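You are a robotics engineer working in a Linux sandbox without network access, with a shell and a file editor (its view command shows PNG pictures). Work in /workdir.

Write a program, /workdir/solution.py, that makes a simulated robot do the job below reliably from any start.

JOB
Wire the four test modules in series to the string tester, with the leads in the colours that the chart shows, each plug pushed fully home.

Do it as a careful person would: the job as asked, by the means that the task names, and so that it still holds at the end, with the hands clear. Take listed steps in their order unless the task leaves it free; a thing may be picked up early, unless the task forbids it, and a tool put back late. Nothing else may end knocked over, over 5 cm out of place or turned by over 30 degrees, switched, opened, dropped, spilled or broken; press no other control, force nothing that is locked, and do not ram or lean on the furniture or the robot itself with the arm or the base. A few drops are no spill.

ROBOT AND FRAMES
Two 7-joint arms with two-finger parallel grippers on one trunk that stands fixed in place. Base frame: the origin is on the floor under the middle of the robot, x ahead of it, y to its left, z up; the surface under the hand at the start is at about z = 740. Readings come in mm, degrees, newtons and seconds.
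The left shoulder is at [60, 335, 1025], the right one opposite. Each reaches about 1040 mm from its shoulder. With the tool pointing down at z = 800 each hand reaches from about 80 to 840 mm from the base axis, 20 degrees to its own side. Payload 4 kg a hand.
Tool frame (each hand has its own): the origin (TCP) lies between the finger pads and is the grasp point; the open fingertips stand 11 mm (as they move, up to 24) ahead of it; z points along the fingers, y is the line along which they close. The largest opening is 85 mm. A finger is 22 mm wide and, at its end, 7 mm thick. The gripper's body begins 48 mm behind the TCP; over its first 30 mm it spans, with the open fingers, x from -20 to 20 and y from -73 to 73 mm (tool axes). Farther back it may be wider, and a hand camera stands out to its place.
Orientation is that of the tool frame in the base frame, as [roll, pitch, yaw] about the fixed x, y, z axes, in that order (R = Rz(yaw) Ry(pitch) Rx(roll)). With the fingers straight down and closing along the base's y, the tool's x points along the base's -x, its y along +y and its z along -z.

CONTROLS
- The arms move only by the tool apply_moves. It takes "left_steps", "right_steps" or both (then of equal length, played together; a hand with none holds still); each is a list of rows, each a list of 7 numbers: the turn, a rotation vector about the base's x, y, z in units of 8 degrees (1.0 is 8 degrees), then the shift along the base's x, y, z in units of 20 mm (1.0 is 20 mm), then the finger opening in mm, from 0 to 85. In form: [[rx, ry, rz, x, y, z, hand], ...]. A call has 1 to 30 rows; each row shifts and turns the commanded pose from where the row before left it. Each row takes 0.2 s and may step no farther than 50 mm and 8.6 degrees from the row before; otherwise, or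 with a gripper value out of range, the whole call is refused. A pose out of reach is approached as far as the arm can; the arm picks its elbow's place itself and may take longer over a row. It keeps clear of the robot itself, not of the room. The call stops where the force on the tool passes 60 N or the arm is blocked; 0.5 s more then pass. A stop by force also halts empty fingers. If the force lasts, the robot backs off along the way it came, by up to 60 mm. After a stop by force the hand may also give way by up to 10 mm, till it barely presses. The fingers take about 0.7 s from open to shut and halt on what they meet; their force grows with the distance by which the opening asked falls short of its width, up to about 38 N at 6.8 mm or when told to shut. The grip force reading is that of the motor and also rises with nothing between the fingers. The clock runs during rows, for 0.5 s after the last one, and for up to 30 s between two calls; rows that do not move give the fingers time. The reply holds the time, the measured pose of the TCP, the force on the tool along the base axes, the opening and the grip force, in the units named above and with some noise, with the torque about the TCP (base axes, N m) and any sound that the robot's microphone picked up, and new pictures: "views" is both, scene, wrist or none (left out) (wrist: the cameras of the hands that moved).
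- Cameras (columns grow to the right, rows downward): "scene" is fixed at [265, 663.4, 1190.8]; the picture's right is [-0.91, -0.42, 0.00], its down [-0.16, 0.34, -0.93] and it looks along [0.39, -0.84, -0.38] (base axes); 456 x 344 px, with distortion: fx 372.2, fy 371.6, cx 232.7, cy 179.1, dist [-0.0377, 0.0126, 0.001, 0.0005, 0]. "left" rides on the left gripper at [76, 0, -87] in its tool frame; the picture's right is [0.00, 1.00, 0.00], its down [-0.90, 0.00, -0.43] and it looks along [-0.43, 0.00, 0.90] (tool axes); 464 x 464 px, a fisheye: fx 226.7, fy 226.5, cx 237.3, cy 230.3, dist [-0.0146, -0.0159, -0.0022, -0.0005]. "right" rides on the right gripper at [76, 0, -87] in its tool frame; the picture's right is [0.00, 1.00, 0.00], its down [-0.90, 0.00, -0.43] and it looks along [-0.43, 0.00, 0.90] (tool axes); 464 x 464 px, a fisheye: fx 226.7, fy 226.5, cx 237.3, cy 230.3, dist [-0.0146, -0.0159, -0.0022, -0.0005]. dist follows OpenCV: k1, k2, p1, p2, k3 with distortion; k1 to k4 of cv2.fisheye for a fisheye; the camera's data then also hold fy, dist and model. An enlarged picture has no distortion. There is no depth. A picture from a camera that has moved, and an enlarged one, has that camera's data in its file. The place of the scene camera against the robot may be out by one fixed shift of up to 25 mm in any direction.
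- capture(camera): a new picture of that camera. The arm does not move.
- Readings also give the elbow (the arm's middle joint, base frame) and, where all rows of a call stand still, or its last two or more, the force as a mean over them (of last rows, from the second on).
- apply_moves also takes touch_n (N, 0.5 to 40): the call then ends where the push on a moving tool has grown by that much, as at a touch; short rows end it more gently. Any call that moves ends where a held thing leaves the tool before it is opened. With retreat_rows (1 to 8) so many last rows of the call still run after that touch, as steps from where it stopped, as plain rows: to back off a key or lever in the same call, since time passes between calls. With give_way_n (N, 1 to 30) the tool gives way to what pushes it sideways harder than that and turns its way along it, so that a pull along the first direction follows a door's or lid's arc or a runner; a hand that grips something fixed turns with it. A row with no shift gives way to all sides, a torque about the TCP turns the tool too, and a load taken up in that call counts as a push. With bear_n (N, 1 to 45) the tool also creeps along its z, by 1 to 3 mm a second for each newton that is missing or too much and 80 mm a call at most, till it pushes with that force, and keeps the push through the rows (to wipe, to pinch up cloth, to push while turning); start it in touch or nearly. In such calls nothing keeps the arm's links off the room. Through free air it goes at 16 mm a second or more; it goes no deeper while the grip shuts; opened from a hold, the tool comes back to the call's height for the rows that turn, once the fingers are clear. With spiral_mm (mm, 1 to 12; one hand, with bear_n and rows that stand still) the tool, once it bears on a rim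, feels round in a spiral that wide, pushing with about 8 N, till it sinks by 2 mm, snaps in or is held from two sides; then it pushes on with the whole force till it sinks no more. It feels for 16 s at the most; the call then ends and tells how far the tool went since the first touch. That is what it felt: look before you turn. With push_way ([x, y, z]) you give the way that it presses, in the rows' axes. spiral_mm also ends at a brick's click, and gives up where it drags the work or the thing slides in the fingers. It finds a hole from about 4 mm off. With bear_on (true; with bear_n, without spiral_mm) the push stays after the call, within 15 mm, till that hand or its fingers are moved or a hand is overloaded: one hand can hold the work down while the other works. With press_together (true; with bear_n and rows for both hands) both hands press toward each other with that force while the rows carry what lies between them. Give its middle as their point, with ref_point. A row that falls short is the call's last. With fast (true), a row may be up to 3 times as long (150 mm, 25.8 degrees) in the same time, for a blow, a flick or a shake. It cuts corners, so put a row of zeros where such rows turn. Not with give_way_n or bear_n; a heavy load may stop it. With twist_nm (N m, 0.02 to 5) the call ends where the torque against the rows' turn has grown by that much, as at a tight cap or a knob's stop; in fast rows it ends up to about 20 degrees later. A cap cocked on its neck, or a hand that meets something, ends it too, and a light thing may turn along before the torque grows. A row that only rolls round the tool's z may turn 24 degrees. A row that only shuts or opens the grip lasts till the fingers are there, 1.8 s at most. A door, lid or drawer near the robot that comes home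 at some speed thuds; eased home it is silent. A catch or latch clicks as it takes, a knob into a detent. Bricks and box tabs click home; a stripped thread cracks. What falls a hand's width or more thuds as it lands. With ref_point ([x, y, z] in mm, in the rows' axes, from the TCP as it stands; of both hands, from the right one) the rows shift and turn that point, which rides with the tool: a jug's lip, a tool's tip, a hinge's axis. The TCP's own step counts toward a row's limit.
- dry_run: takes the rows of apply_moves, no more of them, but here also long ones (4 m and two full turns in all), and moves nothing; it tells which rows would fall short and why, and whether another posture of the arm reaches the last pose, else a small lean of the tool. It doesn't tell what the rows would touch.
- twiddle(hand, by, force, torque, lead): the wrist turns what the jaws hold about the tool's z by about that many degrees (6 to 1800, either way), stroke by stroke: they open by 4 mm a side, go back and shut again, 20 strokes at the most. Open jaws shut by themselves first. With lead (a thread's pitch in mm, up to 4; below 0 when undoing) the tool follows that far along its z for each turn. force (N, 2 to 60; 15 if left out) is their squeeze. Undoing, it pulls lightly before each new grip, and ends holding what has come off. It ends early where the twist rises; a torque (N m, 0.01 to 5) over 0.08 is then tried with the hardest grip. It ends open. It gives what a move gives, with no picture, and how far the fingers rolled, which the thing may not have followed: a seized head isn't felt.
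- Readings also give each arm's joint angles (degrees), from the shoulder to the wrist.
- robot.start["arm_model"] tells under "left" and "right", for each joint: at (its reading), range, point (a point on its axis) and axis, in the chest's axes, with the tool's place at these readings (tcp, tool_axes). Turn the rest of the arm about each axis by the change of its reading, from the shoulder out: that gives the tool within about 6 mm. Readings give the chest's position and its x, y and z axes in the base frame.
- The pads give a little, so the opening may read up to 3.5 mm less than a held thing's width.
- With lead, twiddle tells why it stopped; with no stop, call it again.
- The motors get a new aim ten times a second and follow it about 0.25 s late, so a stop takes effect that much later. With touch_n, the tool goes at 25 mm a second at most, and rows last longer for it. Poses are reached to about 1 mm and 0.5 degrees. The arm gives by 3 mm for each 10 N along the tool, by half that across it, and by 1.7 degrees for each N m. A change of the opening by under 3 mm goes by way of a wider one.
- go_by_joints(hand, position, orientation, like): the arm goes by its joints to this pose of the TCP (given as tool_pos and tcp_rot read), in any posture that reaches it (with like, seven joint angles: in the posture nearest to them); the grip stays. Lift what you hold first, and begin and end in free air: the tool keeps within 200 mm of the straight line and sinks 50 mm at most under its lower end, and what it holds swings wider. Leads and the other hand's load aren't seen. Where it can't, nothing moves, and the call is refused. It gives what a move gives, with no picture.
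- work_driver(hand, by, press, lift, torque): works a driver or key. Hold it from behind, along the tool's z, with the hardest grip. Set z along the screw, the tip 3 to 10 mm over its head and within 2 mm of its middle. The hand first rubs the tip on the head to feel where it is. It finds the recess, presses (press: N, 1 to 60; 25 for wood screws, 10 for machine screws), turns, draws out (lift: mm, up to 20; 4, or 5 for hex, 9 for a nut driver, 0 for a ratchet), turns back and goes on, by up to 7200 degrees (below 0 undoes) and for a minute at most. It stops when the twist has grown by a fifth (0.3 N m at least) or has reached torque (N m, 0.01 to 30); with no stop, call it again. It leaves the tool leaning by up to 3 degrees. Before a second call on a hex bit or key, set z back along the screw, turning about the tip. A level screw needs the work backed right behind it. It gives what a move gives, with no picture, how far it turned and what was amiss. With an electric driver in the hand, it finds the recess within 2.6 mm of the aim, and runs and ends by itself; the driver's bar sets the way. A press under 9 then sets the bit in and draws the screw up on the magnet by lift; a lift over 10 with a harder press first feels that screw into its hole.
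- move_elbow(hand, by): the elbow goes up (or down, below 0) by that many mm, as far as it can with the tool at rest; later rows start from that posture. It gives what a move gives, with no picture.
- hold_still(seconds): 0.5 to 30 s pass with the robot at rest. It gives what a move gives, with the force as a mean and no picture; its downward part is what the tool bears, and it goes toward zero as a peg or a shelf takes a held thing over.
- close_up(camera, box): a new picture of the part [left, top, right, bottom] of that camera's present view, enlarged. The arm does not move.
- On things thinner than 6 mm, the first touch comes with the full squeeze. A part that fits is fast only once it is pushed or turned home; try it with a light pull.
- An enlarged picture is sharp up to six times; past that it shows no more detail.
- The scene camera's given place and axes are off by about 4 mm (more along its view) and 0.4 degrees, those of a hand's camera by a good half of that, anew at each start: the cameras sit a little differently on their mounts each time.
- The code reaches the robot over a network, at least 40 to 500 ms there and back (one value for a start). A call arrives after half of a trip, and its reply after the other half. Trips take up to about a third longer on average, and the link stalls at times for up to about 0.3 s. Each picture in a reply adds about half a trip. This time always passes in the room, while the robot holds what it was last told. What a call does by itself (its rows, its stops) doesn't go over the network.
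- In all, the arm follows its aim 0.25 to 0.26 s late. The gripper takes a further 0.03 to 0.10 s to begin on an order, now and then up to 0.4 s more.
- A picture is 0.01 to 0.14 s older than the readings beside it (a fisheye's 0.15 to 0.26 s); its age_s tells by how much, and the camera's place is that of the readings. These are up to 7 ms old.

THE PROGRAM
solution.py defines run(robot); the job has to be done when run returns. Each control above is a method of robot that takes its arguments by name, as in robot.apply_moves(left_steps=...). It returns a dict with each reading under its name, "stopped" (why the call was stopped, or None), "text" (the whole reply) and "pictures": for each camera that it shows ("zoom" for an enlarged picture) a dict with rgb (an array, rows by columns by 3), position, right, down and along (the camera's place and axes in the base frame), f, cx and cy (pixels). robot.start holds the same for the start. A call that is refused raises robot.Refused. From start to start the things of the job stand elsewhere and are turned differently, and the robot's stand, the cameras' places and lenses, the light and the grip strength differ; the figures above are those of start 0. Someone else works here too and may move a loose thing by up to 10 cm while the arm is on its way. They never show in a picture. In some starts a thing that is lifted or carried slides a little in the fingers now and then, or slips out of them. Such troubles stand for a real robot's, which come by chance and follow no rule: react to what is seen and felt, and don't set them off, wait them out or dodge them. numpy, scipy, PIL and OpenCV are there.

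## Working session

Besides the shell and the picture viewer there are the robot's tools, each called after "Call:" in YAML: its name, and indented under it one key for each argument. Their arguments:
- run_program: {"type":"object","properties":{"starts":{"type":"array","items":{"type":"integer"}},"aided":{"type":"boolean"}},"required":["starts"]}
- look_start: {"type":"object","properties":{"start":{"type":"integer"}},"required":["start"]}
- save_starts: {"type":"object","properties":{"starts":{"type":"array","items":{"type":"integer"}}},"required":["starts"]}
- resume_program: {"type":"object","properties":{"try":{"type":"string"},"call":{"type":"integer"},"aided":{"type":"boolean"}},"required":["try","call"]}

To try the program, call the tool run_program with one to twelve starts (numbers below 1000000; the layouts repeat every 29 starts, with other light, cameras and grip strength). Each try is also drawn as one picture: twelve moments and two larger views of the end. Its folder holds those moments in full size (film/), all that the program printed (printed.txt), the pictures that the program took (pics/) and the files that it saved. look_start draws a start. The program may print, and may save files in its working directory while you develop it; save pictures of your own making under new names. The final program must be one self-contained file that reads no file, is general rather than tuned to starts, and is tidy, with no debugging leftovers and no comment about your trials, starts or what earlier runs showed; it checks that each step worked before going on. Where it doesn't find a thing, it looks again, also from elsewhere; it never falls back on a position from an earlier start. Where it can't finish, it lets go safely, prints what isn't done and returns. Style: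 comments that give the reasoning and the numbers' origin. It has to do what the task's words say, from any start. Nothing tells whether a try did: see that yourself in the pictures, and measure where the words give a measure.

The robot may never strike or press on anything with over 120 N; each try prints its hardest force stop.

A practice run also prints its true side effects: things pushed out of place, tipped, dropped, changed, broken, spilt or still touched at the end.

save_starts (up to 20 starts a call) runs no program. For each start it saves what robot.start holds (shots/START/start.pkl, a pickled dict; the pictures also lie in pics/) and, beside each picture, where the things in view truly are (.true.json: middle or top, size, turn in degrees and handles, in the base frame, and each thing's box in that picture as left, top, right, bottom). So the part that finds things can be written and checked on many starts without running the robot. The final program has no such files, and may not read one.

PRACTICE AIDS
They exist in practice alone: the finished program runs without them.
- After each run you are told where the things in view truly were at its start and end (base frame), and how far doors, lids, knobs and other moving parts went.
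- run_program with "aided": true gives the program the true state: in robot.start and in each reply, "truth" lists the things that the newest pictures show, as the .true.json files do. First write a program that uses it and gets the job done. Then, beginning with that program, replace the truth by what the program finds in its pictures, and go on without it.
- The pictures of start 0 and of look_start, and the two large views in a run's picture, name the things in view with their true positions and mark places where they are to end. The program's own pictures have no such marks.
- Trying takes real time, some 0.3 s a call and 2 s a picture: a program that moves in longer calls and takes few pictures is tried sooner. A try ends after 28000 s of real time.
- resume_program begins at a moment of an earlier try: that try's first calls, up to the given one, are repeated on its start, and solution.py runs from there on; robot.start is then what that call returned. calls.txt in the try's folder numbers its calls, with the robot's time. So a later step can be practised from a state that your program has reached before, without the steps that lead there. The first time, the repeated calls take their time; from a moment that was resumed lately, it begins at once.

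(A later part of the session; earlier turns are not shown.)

```bash
cd /workdir; cat src/a_head.py src/d_arm.py
```

```text
"""Wire four test modules in series to the string tester.

A plug lies flat and has to go in upright.  It is gripped with the fingers at 66 degrees to its
pin, so the hand leans 24 degrees to pick it up and 66 degrees, towards the robot, to push it in.
Held like that, the hand's own camera looks along the plug and sees both the pin and the socket.

Lengths are in mm and places in the base frame.  Sizes of the things were measured in enlarged
pictures; those of the hand and the cameras come from the robot's description.
"""
import copy
import itertools

import cv2
import numpy as np
from scipy.ndimage import map_coordinates
from scipy.optimize import least_squares
from scipy.spatial.transform import Rotation

HANDS = ("left", "right")
UP = np.array([0.0, 0.0, 1.0])

# The wall chart: (colour of the lead, one socket, the other socket).
CHART = (("blue", "module 1 +", "module 2 -"),
         ("blue", "module 2 +", "module 3 -"),
         ("blue", "module 3 +", "module 4 -"),
         ("black", "module 1 -", "tester -"),
         ("red", "tester +", "module 4 +"))
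COLOURS = ("blue", "black", "red")
CABLE = {"blue": 420.0, "black": 500.0, "red": 500.0}       # how long the cables are; they are 4 mm thick

# The units are bolted down in one row; this is how far each stands to the left of the tester.
UNITS = {"module 1": 295.0, "module 2": 155.0, "tester": 0.0, "module 3": -155.0, "module 4": -295.0}
SOCKET_PITCH = 50.0     # between the two sockets of a unit
DISC_RADIUS = 10.0      # the red (+) or black (-) disc round each hole
BOX_HEIGHT = 36.0       # of the discs above the bench
BENCH_Z = 740.0         # from the robot's description; refined from the sockets

# A plug, along its axis from its middle: the pin's tip, the body's front, the boot's end.
TIP, FRONT, BOOT_END = 30.3, 13.5, -30.5
HOME = 1.5              # a plug counts as home within this: a picture tells its height to about 1 mm
PERCHED = 2.4           # a cable under a plug holds it up by 3 mm or more
HALF_WIDTH = 7.0        # the body is a rounded square of 14 mm
# Its parts as rings: (place on the axis, half width, exponent of the superellipse).
PLUG_PARTS = {"body": ((FRONT, 5.8, 4), (FRONT - 1, 6.8, 4), (-16.5, 6.87, 4), (-19.5, 4.9, 4)),
              "boot": ((-19.5, 4.1, 2), (BOOT_END, 2.65, 2)),
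              "pin": ((FRONT, 1.8, 2), (TIP - 1.1, 1.8, 2), (TIP, 1.0, 2)),
              "cable": ((BOOT_END, 2.3, 2), (BOOT_END - 15.0, 3.0, 2))}


class Failed(Exception):
    """A step did not work; the text says which."""


def unit(v):
    v = np.asarray(v, float)
    return v / np.maximum(np.linalg.norm(v, axis=-1, keepdims=True), 1e-9)


def turn(axis, degrees):
    return Rotation.from_rotvec(unit(axis) * np.radians(degrees)).as_matrix()


def rotvec(matrix):
    return Rotation.from_matrix(matrix).as_rotvec()


def frame_along(axis, up=UP):
    """Axes (as columns) whose x is `axis` and whose z is as near to `up` as can be."""
    x = unit(axis)
    y = np.cross(up, x)
    y = unit(y if np.linalg.norm(y) > 1e-3 else np.cross([1.0, 0.0, 0.0], x))
    return np.column_stack([x, y, np.cross(x, y)])


def hand_axes(bearing, lean):
    """Tool axes with the camera on the side `bearing` (degrees from the base's x), and the hand
    leaning to that side by `lean` degrees from straight down."""
    return turn(UP, bearing) @ turn([0, 1, 0], lean) @ np.diag([1.0, -1.0, -1.0])


class Pose:
    """A place and three axes (columns); `a @ b` is the pose b, given in a, in a's parent frame."""

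    def __init__(self, at, axes):
        self.at, self.axes = np.array(at, float), np.array(axes, float)

    def __matmul__(self, other):
        return Pose(self.place(other.at), self.axes @ other.axes)

    def inverse(self):
        return Pose(-self.axes.T @ self.at, self.axes.T)

    def place(self, points):
        return np.asarray(points, float) @ self.axes.T + self.at

    def local(self, points):
        return (np.asarray(points, float) - self.at) @ self.axes

    def shifted(self, by):
        return Pose(self.at + by, self.axes)

    def nudged(self, step):
        """Shifted by step[:3] and turned by the rotation vector step[3:], both in its own axes."""
        return self @ Pose(step[:3], Rotation.from_rotvec(step[3:]).as_matrix())

# ---------------------------------------------------------------------------------- arms
#
# A stance is (x, y, z, bearing, lean): the TCP and the two angles of hand_axes.  The fingers always
# close along a level line, so no other orientation is needed.

OPEN = 22.0     # leaves 4 mm to either side of a plug, and fits in between a lead's two plugs
CAMERA = np.array([76.0, 0.0, -87.0])       # in the tool frame
SIGHT = np.array([-0.23, 0.0, 0.97])        # 12 degrees above its axis, clear of the fingers
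SETTLE = 2      # rows at rest before a picture: the arm lags, and a picture is up to 0.26 s old
HIGH = BENCH_Z + 230    # by its joints the arm may dip 50 mm; from here that clears every cable
TAUT = 12.0     # N: dragging a lead takes 1 or 2, so more than this means that a cable has caught
ROOM = 8.0      # degrees to spare at the joints, for the arm does not move quite as foreseen


def stance(at, bearing, lean):
    return np.array([*at, bearing, lean], float)


def pose_of(where):
    return Pose(where[:3], hand_axes(*where[3:]))


def raised(where, by):
    return where + [0, 0, by, 0, 0]


def between(stances, step=45.0, swing=8.0):
    """Stances along straight legs through the given ones, at most a row (50 mm, 8.6 deg) apart."""
    path = []
    for a, b in zip(stances, stances[1:]):
        rows = max(np.linalg.norm((b - a)[:3]) / step, np.linalg.norm((b - a)[3:]) / swing, 1)
        path.extend(np.linspace(a, b, int(np.ceil(rows)) + 1)[1:])
    return path


class Chain:
    """An arm's joints, after robot.start["arm_model"].  It works on many postures at a time."""

    def __init__(self, start, side):
        model = start["arm_model"][side]
        chest = Pose(start["chest position"], np.transpose(start["chest axes"]))
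        self.zero, self.limits = np.radians(model["at"]), np.radians(model["range"])
        self.points, self.axes = chest.place(model["point"]), unit(model["axis"]) @ chest.axes.T
        self.tool = chest @ Pose(model["tcp"], np.transpose(model["tool_axes"]))

    def forward(self, postures):
        """The tool's place and axes, and a point on each joint and its axis."""
        turned, shift = np.tile(np.eye(3), (len(postures), 1, 1)), np.zeros((len(postures), 3))
        points, axes = [], []
        for point, axis, angle in zip(self.points, self.axes, (postures - self.zero).T):
            points.append(turned @ point + shift)
            axes.append(turned @ axis)
            turned = turned @ Rotation.from_rotvec(np.outer(angle, axis)).as_matrix()
            shift = points[-1] - turned @ point
        return (turned @ self.tool.at + shift, turned @ self.tool.axes,
                np.stack(points, 1), np.stack(axes, 1))

    def reach(self, postures, pose, rounds):
        """The postures moved to the pose with the least joint motion, which is the robot's way;
        with what each still misses (m and rad) and its joints' points."""
        for _ in range(rounds):
            at, tool, points, axes = self.forward(postures)
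            miss = np.hstack([(pose.at - at) / 1000, rotvec(pose.axes @ tool.transpose(0, 2, 1))])
            rates = np.concatenate([np.cross(axes, at[:, None] - points) / 1000, axes], 2)
            gram = rates.transpose(0, 2, 1) @ rates + 1e-5 * np.eye(6)
            step = (rates @ np.linalg.solve(gram, miss[..., None]))[..., 0]
            postures = postures + step / np.maximum(1, abs(step).max(1, keepdims=True) / 0.5)
        return postures, np.linalg.norm(miss, axis=1), points

    def postures_at(self, pose, count=60):
        seeds = np.random.default_rng(0).uniform(*self.limits.T, (count, 7))
        seeds[:, 1] = np.radians(40)        # upper arm up and forward, so the elbow ends on top
        postures, miss, _ = self.reach(seeds, pose, 30)
        return (postures[miss < 1e-3] + np.pi) % (2 * np.pi) - np.pi

    def room(self, postures, path):
        """How much room each posture leaves along a path, at its worst: degrees from a joint's end
        stop, a stretched elbow or a racing joint; 3 mm towards the bench or trunk count as one."""
        room, outward = np.full(len(postures), 90.0), np.sign(self.points[0, 1])
        for where in path:
            before = postures
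            postures, miss, points = self.reach(postures, pose_of(where), 4)
            ends = np.minimum(postures - self.limits[:, 0], self.limits[:, 1] - postures)
            ends[:, 3] = np.minimum(ends[:, 3], postures[:, 3] - np.radians(15))
            elbow = points[:, 3]
            room = np.min([room, np.degrees(ends.min(1)), np.where(miss < 2e-3, 90, -90),
                           45 - np.degrees(abs(postures - before).max(1)),
                           (elbow[:, 2] - BENCH_Z - 200) / 3, outward * elbow[:, 1] / 3], 0)
        return room


class Hand:
    """One arm with its gripper and camera."""

    def __init__(self, robot, side):
        self.robot, self.side, self.chain = robot, side, Chain(robot.start, side)
        self.outward = 1 if side == "left" else -1
        self.opening, self.stance = OPEN, stance([0, 0, 0], 180, 0)
        self.read(robot.start, True)
        picture = robot.start["pictures"][side]
        axes = Rotation.from_matrix(np.column_stack([picture[k] for k in ("right", "down", "along")]))
        self.mount, self.gain = self.pose.inverse() @ Pose(picture["position"], axes.as_matrix()), np.ones(3)
        self.wide = self.view(picture)

    def mirrored(self, shift):
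        """A shift given for the left hand, as it is for this one."""
        return np.multiply(shift, [1, self.outward, 1])

    def read(self, reply, anew):
        """Takes in a reply.  After a stop, the next rows count `anew` from where the tool is."""
        self.reply = reply
        axes = Rotation.from_euler("xyz", reply[self.side + "_tcp_rot"], degrees=True).as_matrix()
        self.pose = Pose(reply[self.side + "_tool_pos"], axes)
        self.posture = np.radians(reply[self.side + "_joint angles"])
        self.width = reply[self.side + "_opening"]
        if anew:
            bearing = np.degrees(np.arctan2(axes[0, 1], -axes[1, 1]))
            bearing += 360 * round((self.stance[3] - bearing) / 360)
            self.aim = self.pose
            self.stance = stance(self.pose.at, bearing, np.degrees(np.arctan2(-axes[2, 0], -axes[2, 2])))

    def rows(self, aim, path):
        rows = []
        for pose in map(pose_of, path):
            swing, shift = np.degrees(rotvec(pose.axes @ aim.axes.T)), pose.at - aim.at
            count = int(max(np.linalg.norm(swing) / 8.5, np.linalg.norm(shift) / 49)) + 1
            rows += [np.r_[swing / 8 / count, shift / 20 / count, self.opening].tolist()] * count
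            aim = pose
        return rows

    def play(self, rows, **options):
        """Plays rows and tells whether they all ran."""
        for i in range(0, len(rows), 30):
            reply = self.robot.apply_moves(**{self.side + "_steps": rows[i:i + 30]}, **options)
            short = bool(reply["stopped"]) or "out of reach" in reply["text"]
            self.read(reply, short or "bear_n" in options)
            if short:
                return False
        return True

    def go(self, *stances, rest=0, **options):
        """Moves through the stances, then stays for `rest` rows.  Tells whether it got there."""
        path = between([self.stance, *stances])
        rows = self.rows(self.aim, path + path[-1:] * rest)
        self.aim, self.stance = pose_of(path[-1]), path[-1]
        if not self.play(rows, **options):
            # The bearing is counted on past full turns; take its count from the nearest stance.
            self.stance = min(path, key=lambda s: np.linalg.norm(s[:3] - self.pose.at))
            self.read(self.reply, True)
            return False
        return True

    def must_go(self, *stances, **options):
        if not self.go(*stances, **options):
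            raise Failed(f"the {self.side} hand was stopped: {self.reply['stopped'] or 'out of reach'}")

    def has_room(self, *stances):
        return self.chain.room(self.posture[None], between([self.stance, *stances]))[0] > 2

    def grip(self, opening):
        self.opening = opening
        self.play([[0, 0, 0, 0, 0, 0, opening]])

    def best_posture(self, route):
        """The most room that a posture leaves for a route from here, and that posture; None stands
        for the present one, which is kept if it leaves enough."""
        path = between([self.stance, *route])
        present = self.chain.room(self.posture[None], path)[0]
        if present > ROOM:
            return present, None
        postures = self.chain.postures_at(self.aim)
        room = self.chain.room(postures, [self.stance] + path)
        if present >= room.max(initial=-180) - 2:
            return present, None
        # Of postures that are about as good, the nearest is the quickest to get into.
        best = np.argmax(np.minimum(room, 2.5 * ROOM) - abs(postures - self.posture).max(1))
        return room[best], postures[best]

    def take_posture(self, posture, where=None):
        """Goes into a posture by the joints, with the hand in free air."""
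        if posture is None:
            return
        where = self.stance if where is None else where
        pose = pose_of(where)
        angles = Rotation.from_matrix(pose.axes).as_euler("xyz", degrees=True)
        try:
            reply = self.robot.go_by_joints(hand=self.side, position=pose.at.tolist(),
                                            orientation=angles.tolist(), like=np.degrees(posture).tolist())
        except self.robot.Refused as refusal:
            raise Failed(f"the {self.side} arm cannot change its posture: {refusal}")
        self.stance, self.aim = where, pose
        self.read(reply, bool(reply["stopped"]))

    def travel(self, where):
        """Goes to a stance in free air: straight if the joints allow it, else by the joints."""
        if abs(where - self.stance).max() < 1 or self.has_room(where) and self.go(where, rest=SETTLE):
            return
        self.go(raised(self.stance, max(0, HIGH - self.stance[2])))
        high = raised(where, max(0, HIGH - where[2]))
        postures = self.chain.postures_at(pose_of(high))
        if len(postures):
            self.take_posture(postures[self.chain.room(postures, between([high, where])).argmax()], high)
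        self.must_go(where, rest=SETTLE)

    def view(self, picture):
        return View(picture, self.pose, self.mount, self.gain)

    def look(self):
        self.wide = self.view(self.robot.capture(camera=self.side)["pictures"][self.side])
        return self.wide

    def zoom(self, points, margin):
        """An enlarged picture of the points and `margin` mm round them."""
        lens = copy.copy(self.wide)
        lens.pose = self.pose @ self.mount
        pixels = lens.project(np.atleast_2d(points))
        half = np.ptp(pixels, axis=0).max() / 2 + margin / lens.mm_per_pixel(np.atleast_2d(points).mean(0))
        half = np.clip(half, 38, 170)       # sharp up to six times; wider than this is too warped
        middle = np.clip((pixels.min(0) + pixels.max(0)) / 2, half, np.array(lens.rgb.shape[1::-1]) - half)
        box = [int(round(v)) for v in (*(middle - half), *(middle + half))]
        return self.view(self.robot.close_up(camera=self.side, box=box)["pictures"]["zoom"])
```

```bash
cd /workdir; cat src/b_vision.py src/c_rig.py | head -330
```

```text
# ---------------------------------------------------------------------------------- pictures

BENCH_RGB = np.array([150.0, 140.0, 118.0])     # pictures are balanced so that the bench has this


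class View:
    """One picture of a hand's camera.  Its pose is worked out from the tool's, because the place
    that comes with a picture wanders by a millimetre against that."""

    def __init__(self, picture, tool, mount, gain):
        self.tool, self.pose = tool, tool @ mount
        self.focal = np.array([picture["f"], picture.get("fy", picture["f"])])
        self.centre = np.array([picture["cx"], picture["cy"]])
        self.bend = picture["dist"] if picture.get("model") == "fisheye" else None
        self.rgb = (np.asarray(picture["rgb"], float) * gain).astype(np.float32)
        self.tints = {}

    def project(self, points):
        x, y, z = np.moveaxis(self.pose.local(points), -1, 0)
        if self.bend is None:
            scale = 1 / np.maximum(z, 1e-3)
        else:
            r = np.hypot(x, y) + 1e-9
            angle = np.arctan2(r, z)
            scale = angle * np.polyval([*self.bend[::-1], 1.0], angle ** 2) / r
        return np.stack([x * scale, y * scale], -1) * self.focal + self.centre

    def shows(self, points):
        """Whether points are in the picture and not behind the nearly shut fingers, which stand up
        to 4 degrees under the camera's axis, with their knuckles lower down at both sides."""
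        x, y, z = np.moveaxis(self.pose.local(points), -1, 0)
        pixel = self.project(points)
        return ((pixel > 1).all(-1) & (pixel < np.array(self.rgb.shape[1::-1]) - 2).all(-1)
                & (np.hypot(x, y) < 1.8 * z) & (y < 0.06 * z + 0.5 * np.maximum(0, abs(x) - 0.25 * z)))

    def mm_per_pixel(self, point):
        return np.linalg.norm(point - self.pose.at) / self.focal[0]

    def tint(self, colour):
        """How like a plug of that colour each pixel is: about 0 on the bench and 1 on the plug."""
        if colour not in self.tints:
            r, g, b = cv2.split(cv2.GaussianBlur(self.rgb, (0, 0), 0.6))
            if colour == "blue":
                tint = (np.minimum(b - r, 2 * (b - g)) / (b + r + 20) + 0.05) / 0.45
            elif colour == "red":
                tint = ((r - np.maximum(g, b)) / (r + g + 20) - 0.05) / 0.36
            elif colour == "dark":
                tint = (350 - r - g) / 200
            elif colour == "disc":
                tint = (170 - g) / 120      # red or black, on the white of a unit's top
            else:
                # Dark, and not merely a dark blue or the beige of a shadow on the bench.
                top = np.maximum(np.maximum(r, g), b)
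                tint = (130 - top) / 85 - 2 * np.maximum(0, abs(b - r) / (b + r + 20) - 0.05)
            self.tints[colour] = np.clip(tint, 0, 1.1)
        return self.tints[colour]

    def read(self, image, points):
        return read_pixels(image, self.project(points))


def covered(views, points, colours=COLOURS):
    """At which of the points a lead is seen."""
    return np.max([mosaic(views, colour, points)[0] for colour in colours], 0) > 0.5


def read_pixels(image, pixels):
    if image.ndim == 3:
        return np.stack([read_pixels(layer, pixels) for layer in cv2.split(image)], -1)
    return map_coordinates(image, [pixels[..., 1], pixels[..., 0]], order=1, mode="nearest")


def grid(xs, ys, z):
    x, y = np.meshgrid(xs, ys, indexing="ij")
    return np.stack([x, y, np.full(x.shape, float(z))], -1)


def mosaic(views, colour, points):
    """The tint at the points, each from the view that sees it most steeply; and which are seen."""
    tint, best = np.zeros(points.shape[:-1], np.float32), np.zeros(points.shape[:-1])
    for view in views:
        steep = unit(view.pose.at - points)[..., 2] * view.shows(points)
        better = steep > best
        tint[better] = view.read(view.tint(colour), points[better])
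        best[better] = steep[better]
    return tint, best > 0


# ---------------------------------------------------------------------------------- plugs

def _patch(along, across):
    return np.array([(s, t) for s in along for t in across], float)


# What a plug looks like from the side: points (along, across) and what their tint counts for.
# A bare cable fills a third of the body and goes on past its front, so it scores about nothing.
PLUG_PATCHES = ((_patch(np.linspace(-15, 11, 9), (-4.5, 4.5)), 0.6),
                (_patch(np.linspace(-15, 11, 9), (0,)), 0.2),
                (_patch((-22, -26, -30, -34), (0,)), 0.2),
                (_patch(np.linspace(-15, 11, 9), (-11, 11)), -0.5),
                (_patch((-25, -29), (-7, 7)), -0.2),
                (_patch((20, 24), (-4, 0, 4)), -0.3))
PLUG_POINTS = np.vstack([points for points, _ in PLUG_PATCHES])
PLUG_WEIGHTS = np.concatenate([np.full(len(points), w / len(points)) for points, w in PLUG_PATCHES])


class Plug:
    """A plug as seen: its pose has x along the pin.  `score` is about 0.9 for a clear sight."""

    def __init__(self, colour, pose, score):
        self.colour, self.pose, self.score, self.view = colour, pose, score, None


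def likeness(view, colour, centres, axes):
    """For plugs supposed at these centres along these axes, how well a view bears each out."""
    side = unit(np.cross(axes, centres - view.pose.at))
    points = centres[:, None] + PLUG_POINTS[:, :1] * axes[:, None] + PLUG_POINTS[:, 1:] * side[:, None]
    shown = view.shows(centres + FRONT * axes) & view.shows(centres - FRONT * axes)
    return shown * (view.read(view.tint(colour), points) @ PLUG_WEIGHTS)


def spot_plugs(view, colour, points, cell):
    """Plugs in one view, taken to lie flat in the plane of a grid of points `cell` apart."""
    tint, seen = mosaic([view], colour, points)
    reach = int(40 / cell)
    bearings = np.radians(np.arange(0, 360, 15))
    scores = []
    for bearing in bearings:
        c, s = np.cos(bearing), np.sin(bearing)
        cells = np.round(PLUG_POINTS @ [[c, s], [-s, c]] / cell).astype(int) + reach
        kernel = np.zeros((2 * reach + 1,) * 2, np.float32)
        np.add.at(kernel, tuple(cells.T), PLUG_WEIGHTS)
        scores.append(cv2.filter2D(tint, -1, kernel, borderType=cv2.BORDER_CONSTANT))
    best = np.max(scores, 0) * cv2.erode(seen.astype(np.uint8), np.ones((reach // 2,) * 2))
    peaks = np.argwhere((best > 0.4) & (best == cv2.dilate(best, np.ones((5, 5)))))
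    plugs, rng = [], np.random.default_rng(0)
    for i, j in sorted(peaks, key=lambda ij: -best[tuple(ij)])[:16]:
        centre, bearing = points[i, j], bearings[np.argmax([score[i, j] for score in scores])]
        for spread in (1.0, 0.4):
            centres = centre + rng.normal(size=(120, 3)) * [1.5 * spread, 1.5 * spread, 0]
            angles = bearing + rng.normal(size=120) * 0.12 * spread
            axes = np.column_stack([np.cos(angles), np.sin(angles), 0 * angles])
            score = likeness(view, colour, centres, axes)
            top = np.argsort(-score)[:8]
            centre, bearing = centres[top].mean(0), angles[top].mean()
        axis = [np.cos(bearing), np.sin(bearing), 0]
        plugs.append(Plug(colour, Pose(centre, frame_along(axis)), score[top].mean()))
    return distinct(plugs)


def distinct(plugs):
    """The best of each bunch of sightings that overlap, as two real plugs cannot."""
    kept = []
    for plug in sorted(plugs, key=lambda p: -p.score):
        if all((abs(other.pose.local(plug.pose.at)) > [30, 11, 14]).any() for other in kept):
            kept.append(plug)
    return kept


def in_line(view, plug, seat):
    """Whether a sighting is only the look, from that view, of a plug in its seat."""
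    pixels = view.project(seat.place([[s, 0, 0] for s in range(-30, 15, 5)]))
    return np.linalg.norm(pixels - view.project(plug.pose.at), axis=1).min() * view.mm_per_pixel(seat.at) < 10


PAD_CORNER = np.array([11.0, 0.0, 23.5])      # in the tool frame: the pads' top edge in a picture


def _rings(part):
    angle = np.linspace(0, 2 * np.pi, 24, endpoint=False)
    round_ = np.column_stack([np.cos(angle), np.sin(angle)])
    return np.vstack([np.column_stack([np.full(24, s), r * np.sign(round_) * abs(round_) ** (2 / n)])
                      for s, r, n in part])


PLUG_RINGS = {name: _rings(part) for name, part in PLUG_PARTS.items()}


def outline(view, pose, parts):
    """Points of the plug (in its own frame) on its outline in a view, and the outward normals."""
    hulls = {}
    for name, ring in PLUG_RINGS.items():
        pixels = view.project(pose.place(ring)).astype(np.float32)
        order = cv2.convexHull(pixels, returnPoints=False).ravel()
        hulls[name] = (ring[order], pixels[order])
    spacing = max(1.5, min(8.0, 1.2 / view.mm_per_pixel(pose.at)))
    points, normals = [], []
    for name in parts:
        ring, pixels = hulls[name]
        run = np.r_[0, np.cumsum(np.linalg.norm(np.roll(pixels, -1, 0) - pixels, axis=1))]
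        for at in np.arange(0, run[-1], spacing):
            i = np.searchsorted(run, at, "right") - 1
            j, share = (i + 1) % len(ring), (at - run[i]) / (run[i + 1] - run[i])
            pixel = pixels[i] + share * (pixels[j] - pixels[i])
            if any(cv2.pointPolygonTest(hull, pixel.tolist(), True) > -0.4 * spacing
                   for other, (_, hull) in hulls.items() if other != name):
                continue
            normal = unit((pixels[j] - pixels[i])[::-1] * [1, -1])
            points.append(ring[i] + share * (ring[j] - ring[i]))
            normals.append(normal * np.sign(normal @ (pixel - pixels.mean(0))))
    return np.reshape(points, (-1, 3)), np.reshape(normals, (-1, 2))


def find_edges(profiles, offsets):
    """Where each row of `profiles` (the strength of an edge at these offsets) peaks, and how high.
    Nearer peaks are favoured, so that the edges of neighbouring things count for less."""
    favoured = profiles * np.exp(-0.5 * (offsets / offsets[-1]) ** 2)
    rows, i = np.arange(len(profiles)), np.clip(favoured.argmax(1), 1, len(offsets) - 2)
    low, mid, high = (profiles[rows, i + k] for k in (-1, 0, 1))
    between = np.clip(0.5 * (low - high) / np.minimum(low - 2 * mid + high, -1e-6), -1, 1)
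    return offsets[i] + between * (offsets[1] - offsets[0]), mid


def seek_outline(view, colour, pose, reach, held):
    """Looks for the plug's edge within `reach` mm of each point of its outline.  Gives the points,
    their normals, the pixels of the edges and how distinct those are, from 0 to 1."""
    points, normals = outline(view, pose, ("body", "boot", "pin") if held else ("body", "boot"))
    pixels = view.project(pose.place(points))
    if held:
        # Only the rear stands clear of the pads; of the rest, what is seen between them counts.
        clear = pixels[:, 1] < view.project(view.tool.place(PAD_CORNER))[1] - 4
        shown = clear | (abs(view.tool.local(pose.place(points))[:, 1]) < 5)
    else:
        shown = view.shows(pose.place(points))
    points, normals, pixels = points[shown], normals[shown], pixels[shown]
    scale = view.mm_per_pixel(pose.at)
    offsets = np.linspace(-1, 1, 25) * max(reach / scale, 1.5)
    line = pixels[:, None] + offsets[:, None] * normals[:, None]
    inner, outer = (line + way * normals[:, None] * max(1.2, 0.25 / scale) for way in (-1, 1))
    strength = read_pixels(view.tint(colour), inner) - read_pixels(view.tint(colour), outer)
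    if held:
        # At so flat an angle the front and the pin mirror the bench; they are only darker than it.
        front = points[:, 0] > 0
        strength[front] = (read_pixels(view.tint("dark"), inner) - read_pixels(view.tint("dark"), outer))[front]
    shift, drop = find_edges(strength, offsets)
    return points, normals, pixels + shift[:, None] * normals, np.clip(drop / 0.25, 0, 1)


def fit_outline(views, colour, pose, slack, reaches, roll=0.0, held=False):
    """Moves a plug until its outline lies on the edges found in the views.  `slack` is how far it
    may be off from `pose`: shifts, then turns, in those axes.  The score of the plug that it gives
    is the share of its outline that has an edge just there; its pose leaves the roll out."""
    def posed(step):
        shift, (twist, *swing) = (step * slack)[:3], (step * slack)[3:]
        return pose.nudged([*shift, 0, *swing]).nudged([0, 0, 0, roll + twist, 0, 0])

    step = np.zeros(6)
    for reach in reaches:
        found = [(view, *seek_outline(view, colour, posed(step), reach, held)) for view in views]

        def misses(step):
            moved = posed(step)
            return np.concatenate([((view.project(moved.place(points)) - pixels) * normals).sum(1)
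                                   * view.mm_per_pixel(moved.at)
                                   for view, points, normals, pixels, _ in found])

        weights = np.concatenate([f[-1] for f in found])
        # An edge is good to about a pixel; two views agree no better than the arm's 0.3 mm.
        noise = np.concatenate([np.full(len(f[1]), np.hypot(0.3 if len(views) > 1 else 0.2,
                                                            f[0].mm_per_pixel(pose.at))) for f in found])
        for _ in range(3):
            miss = misses(step)
            slope = np.column_stack([(misses(step + 1e-3 * e) - miss) / 1e-3 for e in np.eye(6)])
            trust = weights / noise ** 2 / (1 + (miss / (0.4 * reach)) ** 2) ** 2
            normal = slope.T @ (slope * trust[:, None]) + np.eye(6)
            step = step - np.linalg.solve(normal, slope.T @ (miss * trust) + step)
    hits = (abs(misses(step)) < 1.3 * noise) & (weights > 0.5)
    return Plug(colour, pose.nudged(step * slack * [1, 1, 1, 0, 1, 1]), hits.sum() / max(len(hits), 25 if held else 50))


def pitched(bearing, pitch):
    bearing, pitch = np.radians(bearing), np.radians(pitch)
    return np.stack([np.cos(bearing) * np.cos(pitch), np.sin(bearing) * np.cos(pitch),
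                     np.sin(pitch) + 0 * bearing], -1)


def angles_of(axis):
    """The bearing and the pitch of a unit vector, in degrees."""
    return np.degrees(np.arctan2(axis[1], axis[0])), np.degrees(np.arcsin(np.clip(axis[2], -1, 1)))


# How a loose plug may lie: (height of its middle over the bench, pitch of its pin).  Mostly it is
# flat; else another cable or its own holds one end up, or it is on top of a unit.
LIES = ((HALF_WIDTH, 0), (11, -12), (11, 12), (16, -28), (23, -45), (BOX_HEIGHT + HALF_WIDTH, 0),
        (30, -70), (50, -30), (22, 30), (70, -45))


def best_of(plugs):
    return max(plugs, key=lambda plug: plug.score)


def measure_plug(views, sighting, bench):
    """A loose plug as enlarged views show it, the newest last.  The sighting was made in the first
    of them; it may be wrong along that line of sight, in pitch, and end for end."""
    colour, rng = sighting.colour, np.random.default_rng(0)
    bearing, pitch = angles_of(sighting.pose.axes[:, 0])
    ray, height = sighting.pose.at - views[0].pose.at, sighting.pose.at[2] - bench
    best = Plug(colour, sighting.pose, 0.0)
    for height, pitch in ([(height, pitch)] if abs(height - HALF_WIDTH) > 1 else []) + list(LIES):
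        centre = sighting.pose.at + ray * (bench + height - sighting.pose.at[2]) / ray[2]
        heading = bearing
        for spread in (1.0, 0.5, 0.2):
            centres = centre + rng.normal(size=(400, 3)) * [5 * spread, 5 * spread, 0]
            headings = heading + rng.normal(size=400) * 18 * spread
            if spread == 1.0:
                headings[::3] += 180
            score = likeness(views[-1], colour, centres, pitched(headings, pitch))
            top = np.argsort(-score)[:12]
            top = top[abs(headings[top] - headings[top[0]]) < 60]
            centre, heading = centres[top].mean(0), headings[top].mean()
        if score.max() < 0.35:
            continue
        # One view tells height and pitch poorly, so a flat lie is kept unless another is clearly
        # better.  A twist in its cable can hold a plug rolled onto an edge, 1 mm higher.
        flat = (height, pitch) == LIES[0]
        for roll in (0, 0.4, -0.4, np.pi / 4):
            pose = Pose(centre, frame_along(pitched(heading, pitch))).nudged([0, 0, abs(roll) * 1.3, 0, 0, 0])
            slack = [5, 5, 0.2, 0.1, 0.01, 0.2] if flat else [5, 5, 4, 0.15, 0.15, 0.2]
            plug = fit_outline(views, colour, pose, slack, [4, 3, 2, 1.2, 1], roll)
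            plug.score -= 0 if flat else 0.08 if len(views) > 1 else 0.12
            if plug.pose.place([[FRONT, 0, 0], [-16, 0, 0]])[:, 2].min() > bench + 4:
                best = best_of([best, plug])
            if best.score > 0.85:
                return best
    return best


def measure_held(view, colour, expected, width):
    """A plug between fingers that are `width` apart.  The pads keep it in the plane between them,
```

```bash
cd /workdir; cat src/b_vision.py src/c_rig.py | tail -n +331
```

```text
    so it can only have slid and tipped in that plane.  A width over 14 mm means it is rolled."""
    best = Plug(colour, expected, 0.0)
    for pitch, up in itertools.product((0, 0.17, -0.17, 0.4, -0.4), (0, 3, -3, 6, -6)):
        for roll in (0,) if width < 14.4 else (0.3, -0.3, np.pi / 4):
            plug = fit_outline([view], colour, expected.nudged([0, 0, up, 0, pitch, 0]),
                               [2, 0.7, 2, 0.15, 0.1, 0.02], [2.5, 1.5, 1, 0.6, 0.6], roll, held=True)
            best = best_of([best, plug])
        if best.score > 0.8:
            break
    return best


def follow_cable(views, plug, bench):
    """The cable behind a plug as far as it can be followed over the bench, up to 160 mm: every
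    8 mm its length from the plug's middle, its place and its bearing."""
    point = plug.pose.place([BOOT_END, 0, 0]) * [1, 1, 0] + (bench + 2) * UP
    bearing, bends, trail = angles_of(-plug.pose.axes[:, 0])[0], np.linspace(-36, 36, 19), []
    for length in np.arange(4, 161, 4) - BOOT_END:
        # Looking 14 mm ahead bridges a cable that crosses; of two ways the straighter is taken.
        ahead = point + pitched(bearing + bends, 0)[:, None] * np.arange(2, 15, 2)[:, None]
        score = mosaic(views, plug.colour, ahead)[0].mean(1) - abs(bends) / 300
        if score.max() < 0.3:
            break
        bearing += bends[score.argmax()]
        point = point + 4 * pitched(bearing, 0)
        trail.append((length, point, bearing))
    return trail[3:-2:2]
# ---------------------------------------------------------------------------------- the rig

DISC_PLACES = np.array([[0, y + side * SOCKET_PITCH / 2, 0] for y in UNITS.values() for side in (1, -1)])


def circle(radius, count):
    angle = np.linspace(0, 2 * np.pi, count, endpoint=False)
    return radius * np.column_stack([np.cos(angle), np.sin(angle), 0 * angle])


def disc_scores(tint, cell):
    """In a map of the disc tint: how much darker each disc-sized spot is than the ring round it."""
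    reach = int(15 / cell)
    radius = np.hypot(*np.mgrid[-reach:reach + 1, -reach:reach + 1]) * cell
    inner, outer = radius < DISC_RADIUS - 1, (radius > DISC_RADIUS + 1) & (radius < 15)
    return cv2.filter2D(tint, -1, (inner / inner.sum() - outer / outer.sum()).astype(np.float32))


def find_row(views):
    """The pose of the row of ten sockets (x away from the robot), or None if too few are seen."""
    cell = 2.0
    points = grid(np.arange(450, 1000, cell), np.arange(-700, 700, cell), BENCH_Z + BOX_HEIGHT)
    tint, seen = mosaic(views, "disc", points)
    scores = np.clip(disc_scores(tint, cell) * seen, 0, 0.6)
    best, row = 0.0, None
    for yaw in np.arange(-25, 25.1, 0.5):
        shifts = np.round(DISC_PLACES @ turn(UP, yaw).T / cell).astype(int)
        total = sum(np.roll(scores, -shift[:2], (0, 1)) for shift in shifts)
        if total.max() > best:
            best, row = total.max(), Pose(points.reshape(-1, 3)[total.argmax()], turn(UP, yaw))
    return row if best > 0.6 * 6.5 else None


def find_disc(view, guess):
    """The middle of the disc within 7 mm of a guess, in the guess's level; None if not clear."""
    if not view.shows(guess + circle(20, 8)).all():
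        return None
    tint = view.tint("disc")
    points = grid(np.arange(-22, 22.1), np.arange(-22, 22.1), 0) + guess
    scores = disc_scores(view.read(tint, points), 1.0)[15:-15, 15:-15]
    middle = points[15:-15, 15:-15].reshape(-1, 3)[scores.argmax()]
    spokes, offsets = circle(1, 48), np.linspace(-2.5, 2.5, 26)
    for _ in range(2):
        line = middle + spokes[:, None] * (DISC_RADIUS + offsets)[:, None]
        step = 0.5 * spokes[:, None]
        out, drop = find_edges(view.read(tint, line - step) - view.read(tint, line + step), offsets)
        # A shift shows as a sine wave in the radii; blur adds the same to them all.
        slope = np.column_stack([spokes[:, :2], np.ones(len(spokes))])
        fit = least_squares(lambda p: slope @ p - out, np.zeros(3), loss="cauchy", f_scale=0.15)
        middle = middle + [*fit.x[:2], 0]
    return middle if ((abs(fit.fun) < 0.3) & (drop > 0.15)).mean() > 0.75 else None


def vacant(view, seat):
    """Whether the white top of a unit shows where the body of a plug in that seat would hide it."""
    def whiteness(points):
        return view.read(view.rgb, points).min(-1)

    white = np.percentile(whiteness(seat.place([FRONT, 0, 0]) + circle(DISC_RADIUS + 5, 24)), 85)
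    body = seat.place([[s, t, 0] for s in range(-16, 3, 2) for t in (-4, 0, 4)])
    return (whiteness(body) > 0.75 * white).mean() > 0.1


def calibrate(row, mounts, sights):
    """Fits the row's pose and each camera's place on its hand to discs seen from several sides.

    `sights` holds (side, view, number of the disc, pixel).  A camera's error turns with the hand
    while the discs stay put, which is what tells the two apart."""
    def unpack(p):
        errors = p[6:].reshape(2, 6) * [3, 3, 3, 0.004, 0.004, 0.004]       # as stated: mm and rad
        return (row.nudged(p[:6] * [10, 10, 1, 0.0005, 0.0005, 0.02]),     # the bench is level
                {side: mounts[side].nudged(error) for side, error in zip(HANDS, errors)})

    def misses(p):
        moved, fitted = unpack(p)
        result = [p]
        for side, view, number, pixel in sights:
            view.pose, disc = view.tool @ fitted[side], moved.place(DISC_PLACES[number])
            result.append((view.project(disc) - pixel) * view.mm_per_pixel(disc) / 0.15)
        return np.concatenate(result)

    return unpack(least_squares(misses, np.zeros(18), loss="soft_l1", f_scale=2.0).x)


def _boxes(spacing, *boxes):
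    points = np.vstack([list(itertools.product(*(np.linspace(a, b, int((b - a) / spacing) + 2)
                                                 for a, b in box))) for box in boxes])
    return np.vstack([points, points * [1, -1, 1]])


# The hand in its tool frame, opened for a plug, as one camera sees the other hand: pads and
# fingers; then knuckles, body, camera and wrist.
HAND_POINTS = np.vstack([
    _boxes(5, ((-11, 11), (11, 17.5), (-13, 23)), ((-11, 11), (18, 25), (-15, 17))),
    _boxes(11, ((-15, 15), (0, 35), (-24, -14)), ((-15, 15), (0, 45), (-35, -24)),
           ((-19, 19), (0, 58), (-55, -35)), ((-21, 21), (0, 69), (-80, -55)),
           ((62, 92), (0, 18), (-95, -81))),
    _boxes(20, ((-56, 42), (0, 43), (-135, -80)), ((42, 103), (0, 18), (-125, -97)),
           ((-45, 84), (0, 48), (-175, -135)), ((-50, 50), (0, 50), (-340, -175)))])


class Rig:
    """The row of units on the bench, and the plugs that are in it."""

    def __init__(self, row, redness):
        self.row, self.bench = row, row.at[2] - BOX_HEIGHT
        self.sockets, self.seated = {}, {}
        for name, places, red in zip(UNITS, row.place(DISC_PLACES).reshape(-1, 2, 3), redness.reshape(-1, 2)):
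            self.sockets[name + " +"], self.sockets[name + " -"] = places[np.argsort(-red)]

    def seat(self, socket):
        """The pose of a plug that is fully home: its body stands on the disc."""
        return Pose(self.sockets[socket] + FRONT * UP, frame_along(-UP, -self.row.axes[:, 0]))

    def outer_side(self, socket):
        """1 if the socket is the left one of its unit, else -1."""
        other = socket[:-1] + ("-" if socket[-1] == "+" else "+")
        return np.sign(self.sockets[socket][1] - self.sockets[other][1])

    def heights(self, points, plugs=()):
        """The top of what is under each point, with 2 mm to spare all round."""
        x, y, _ = self.row.local(points).T
        top = np.full(len(points), -BOX_HEIGHT)
        top[abs(y) > 430] = 15                          # things on the tables to either side
        # The boxes are 60 mm deep; behind them panels and display rise by up to 45 degrees.
        top = np.where((abs(y) < 362) & (x > -32), np.clip(x - 30, 0, 85), top)
        top[x > 150] = 1000                             # the wall
        top += self.row.at[2]
        for socket in self.seated:
            off = np.linalg.norm((points - self.sockets[socket])[:, :2], axis=1)
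            top[off < 12] = self.row.at[2] + 36         # the plug's body
            top[off < 9] = self.row.at[2] + 50          # its boot
        for plug in plugs:
            near = (abs(plug.pose.local(points)[:, :2]) < [21, 8.5]).all(1)
            top[near] = np.maximum(top[near], plug.pose.at[2] + HALF_WIDTH)
        return top

    def clearance(self, path, plugs=()):
        """How far the hand stays above everything along a path of stances."""
        points = np.vstack([pose_of(where).place(HAND_POINTS) for where in path])
        points = points[points[:, 2] < self.row.at[2] + 300]
        return (points[:, 2] - self.heights(points, plugs)).min(initial=300.0)
```

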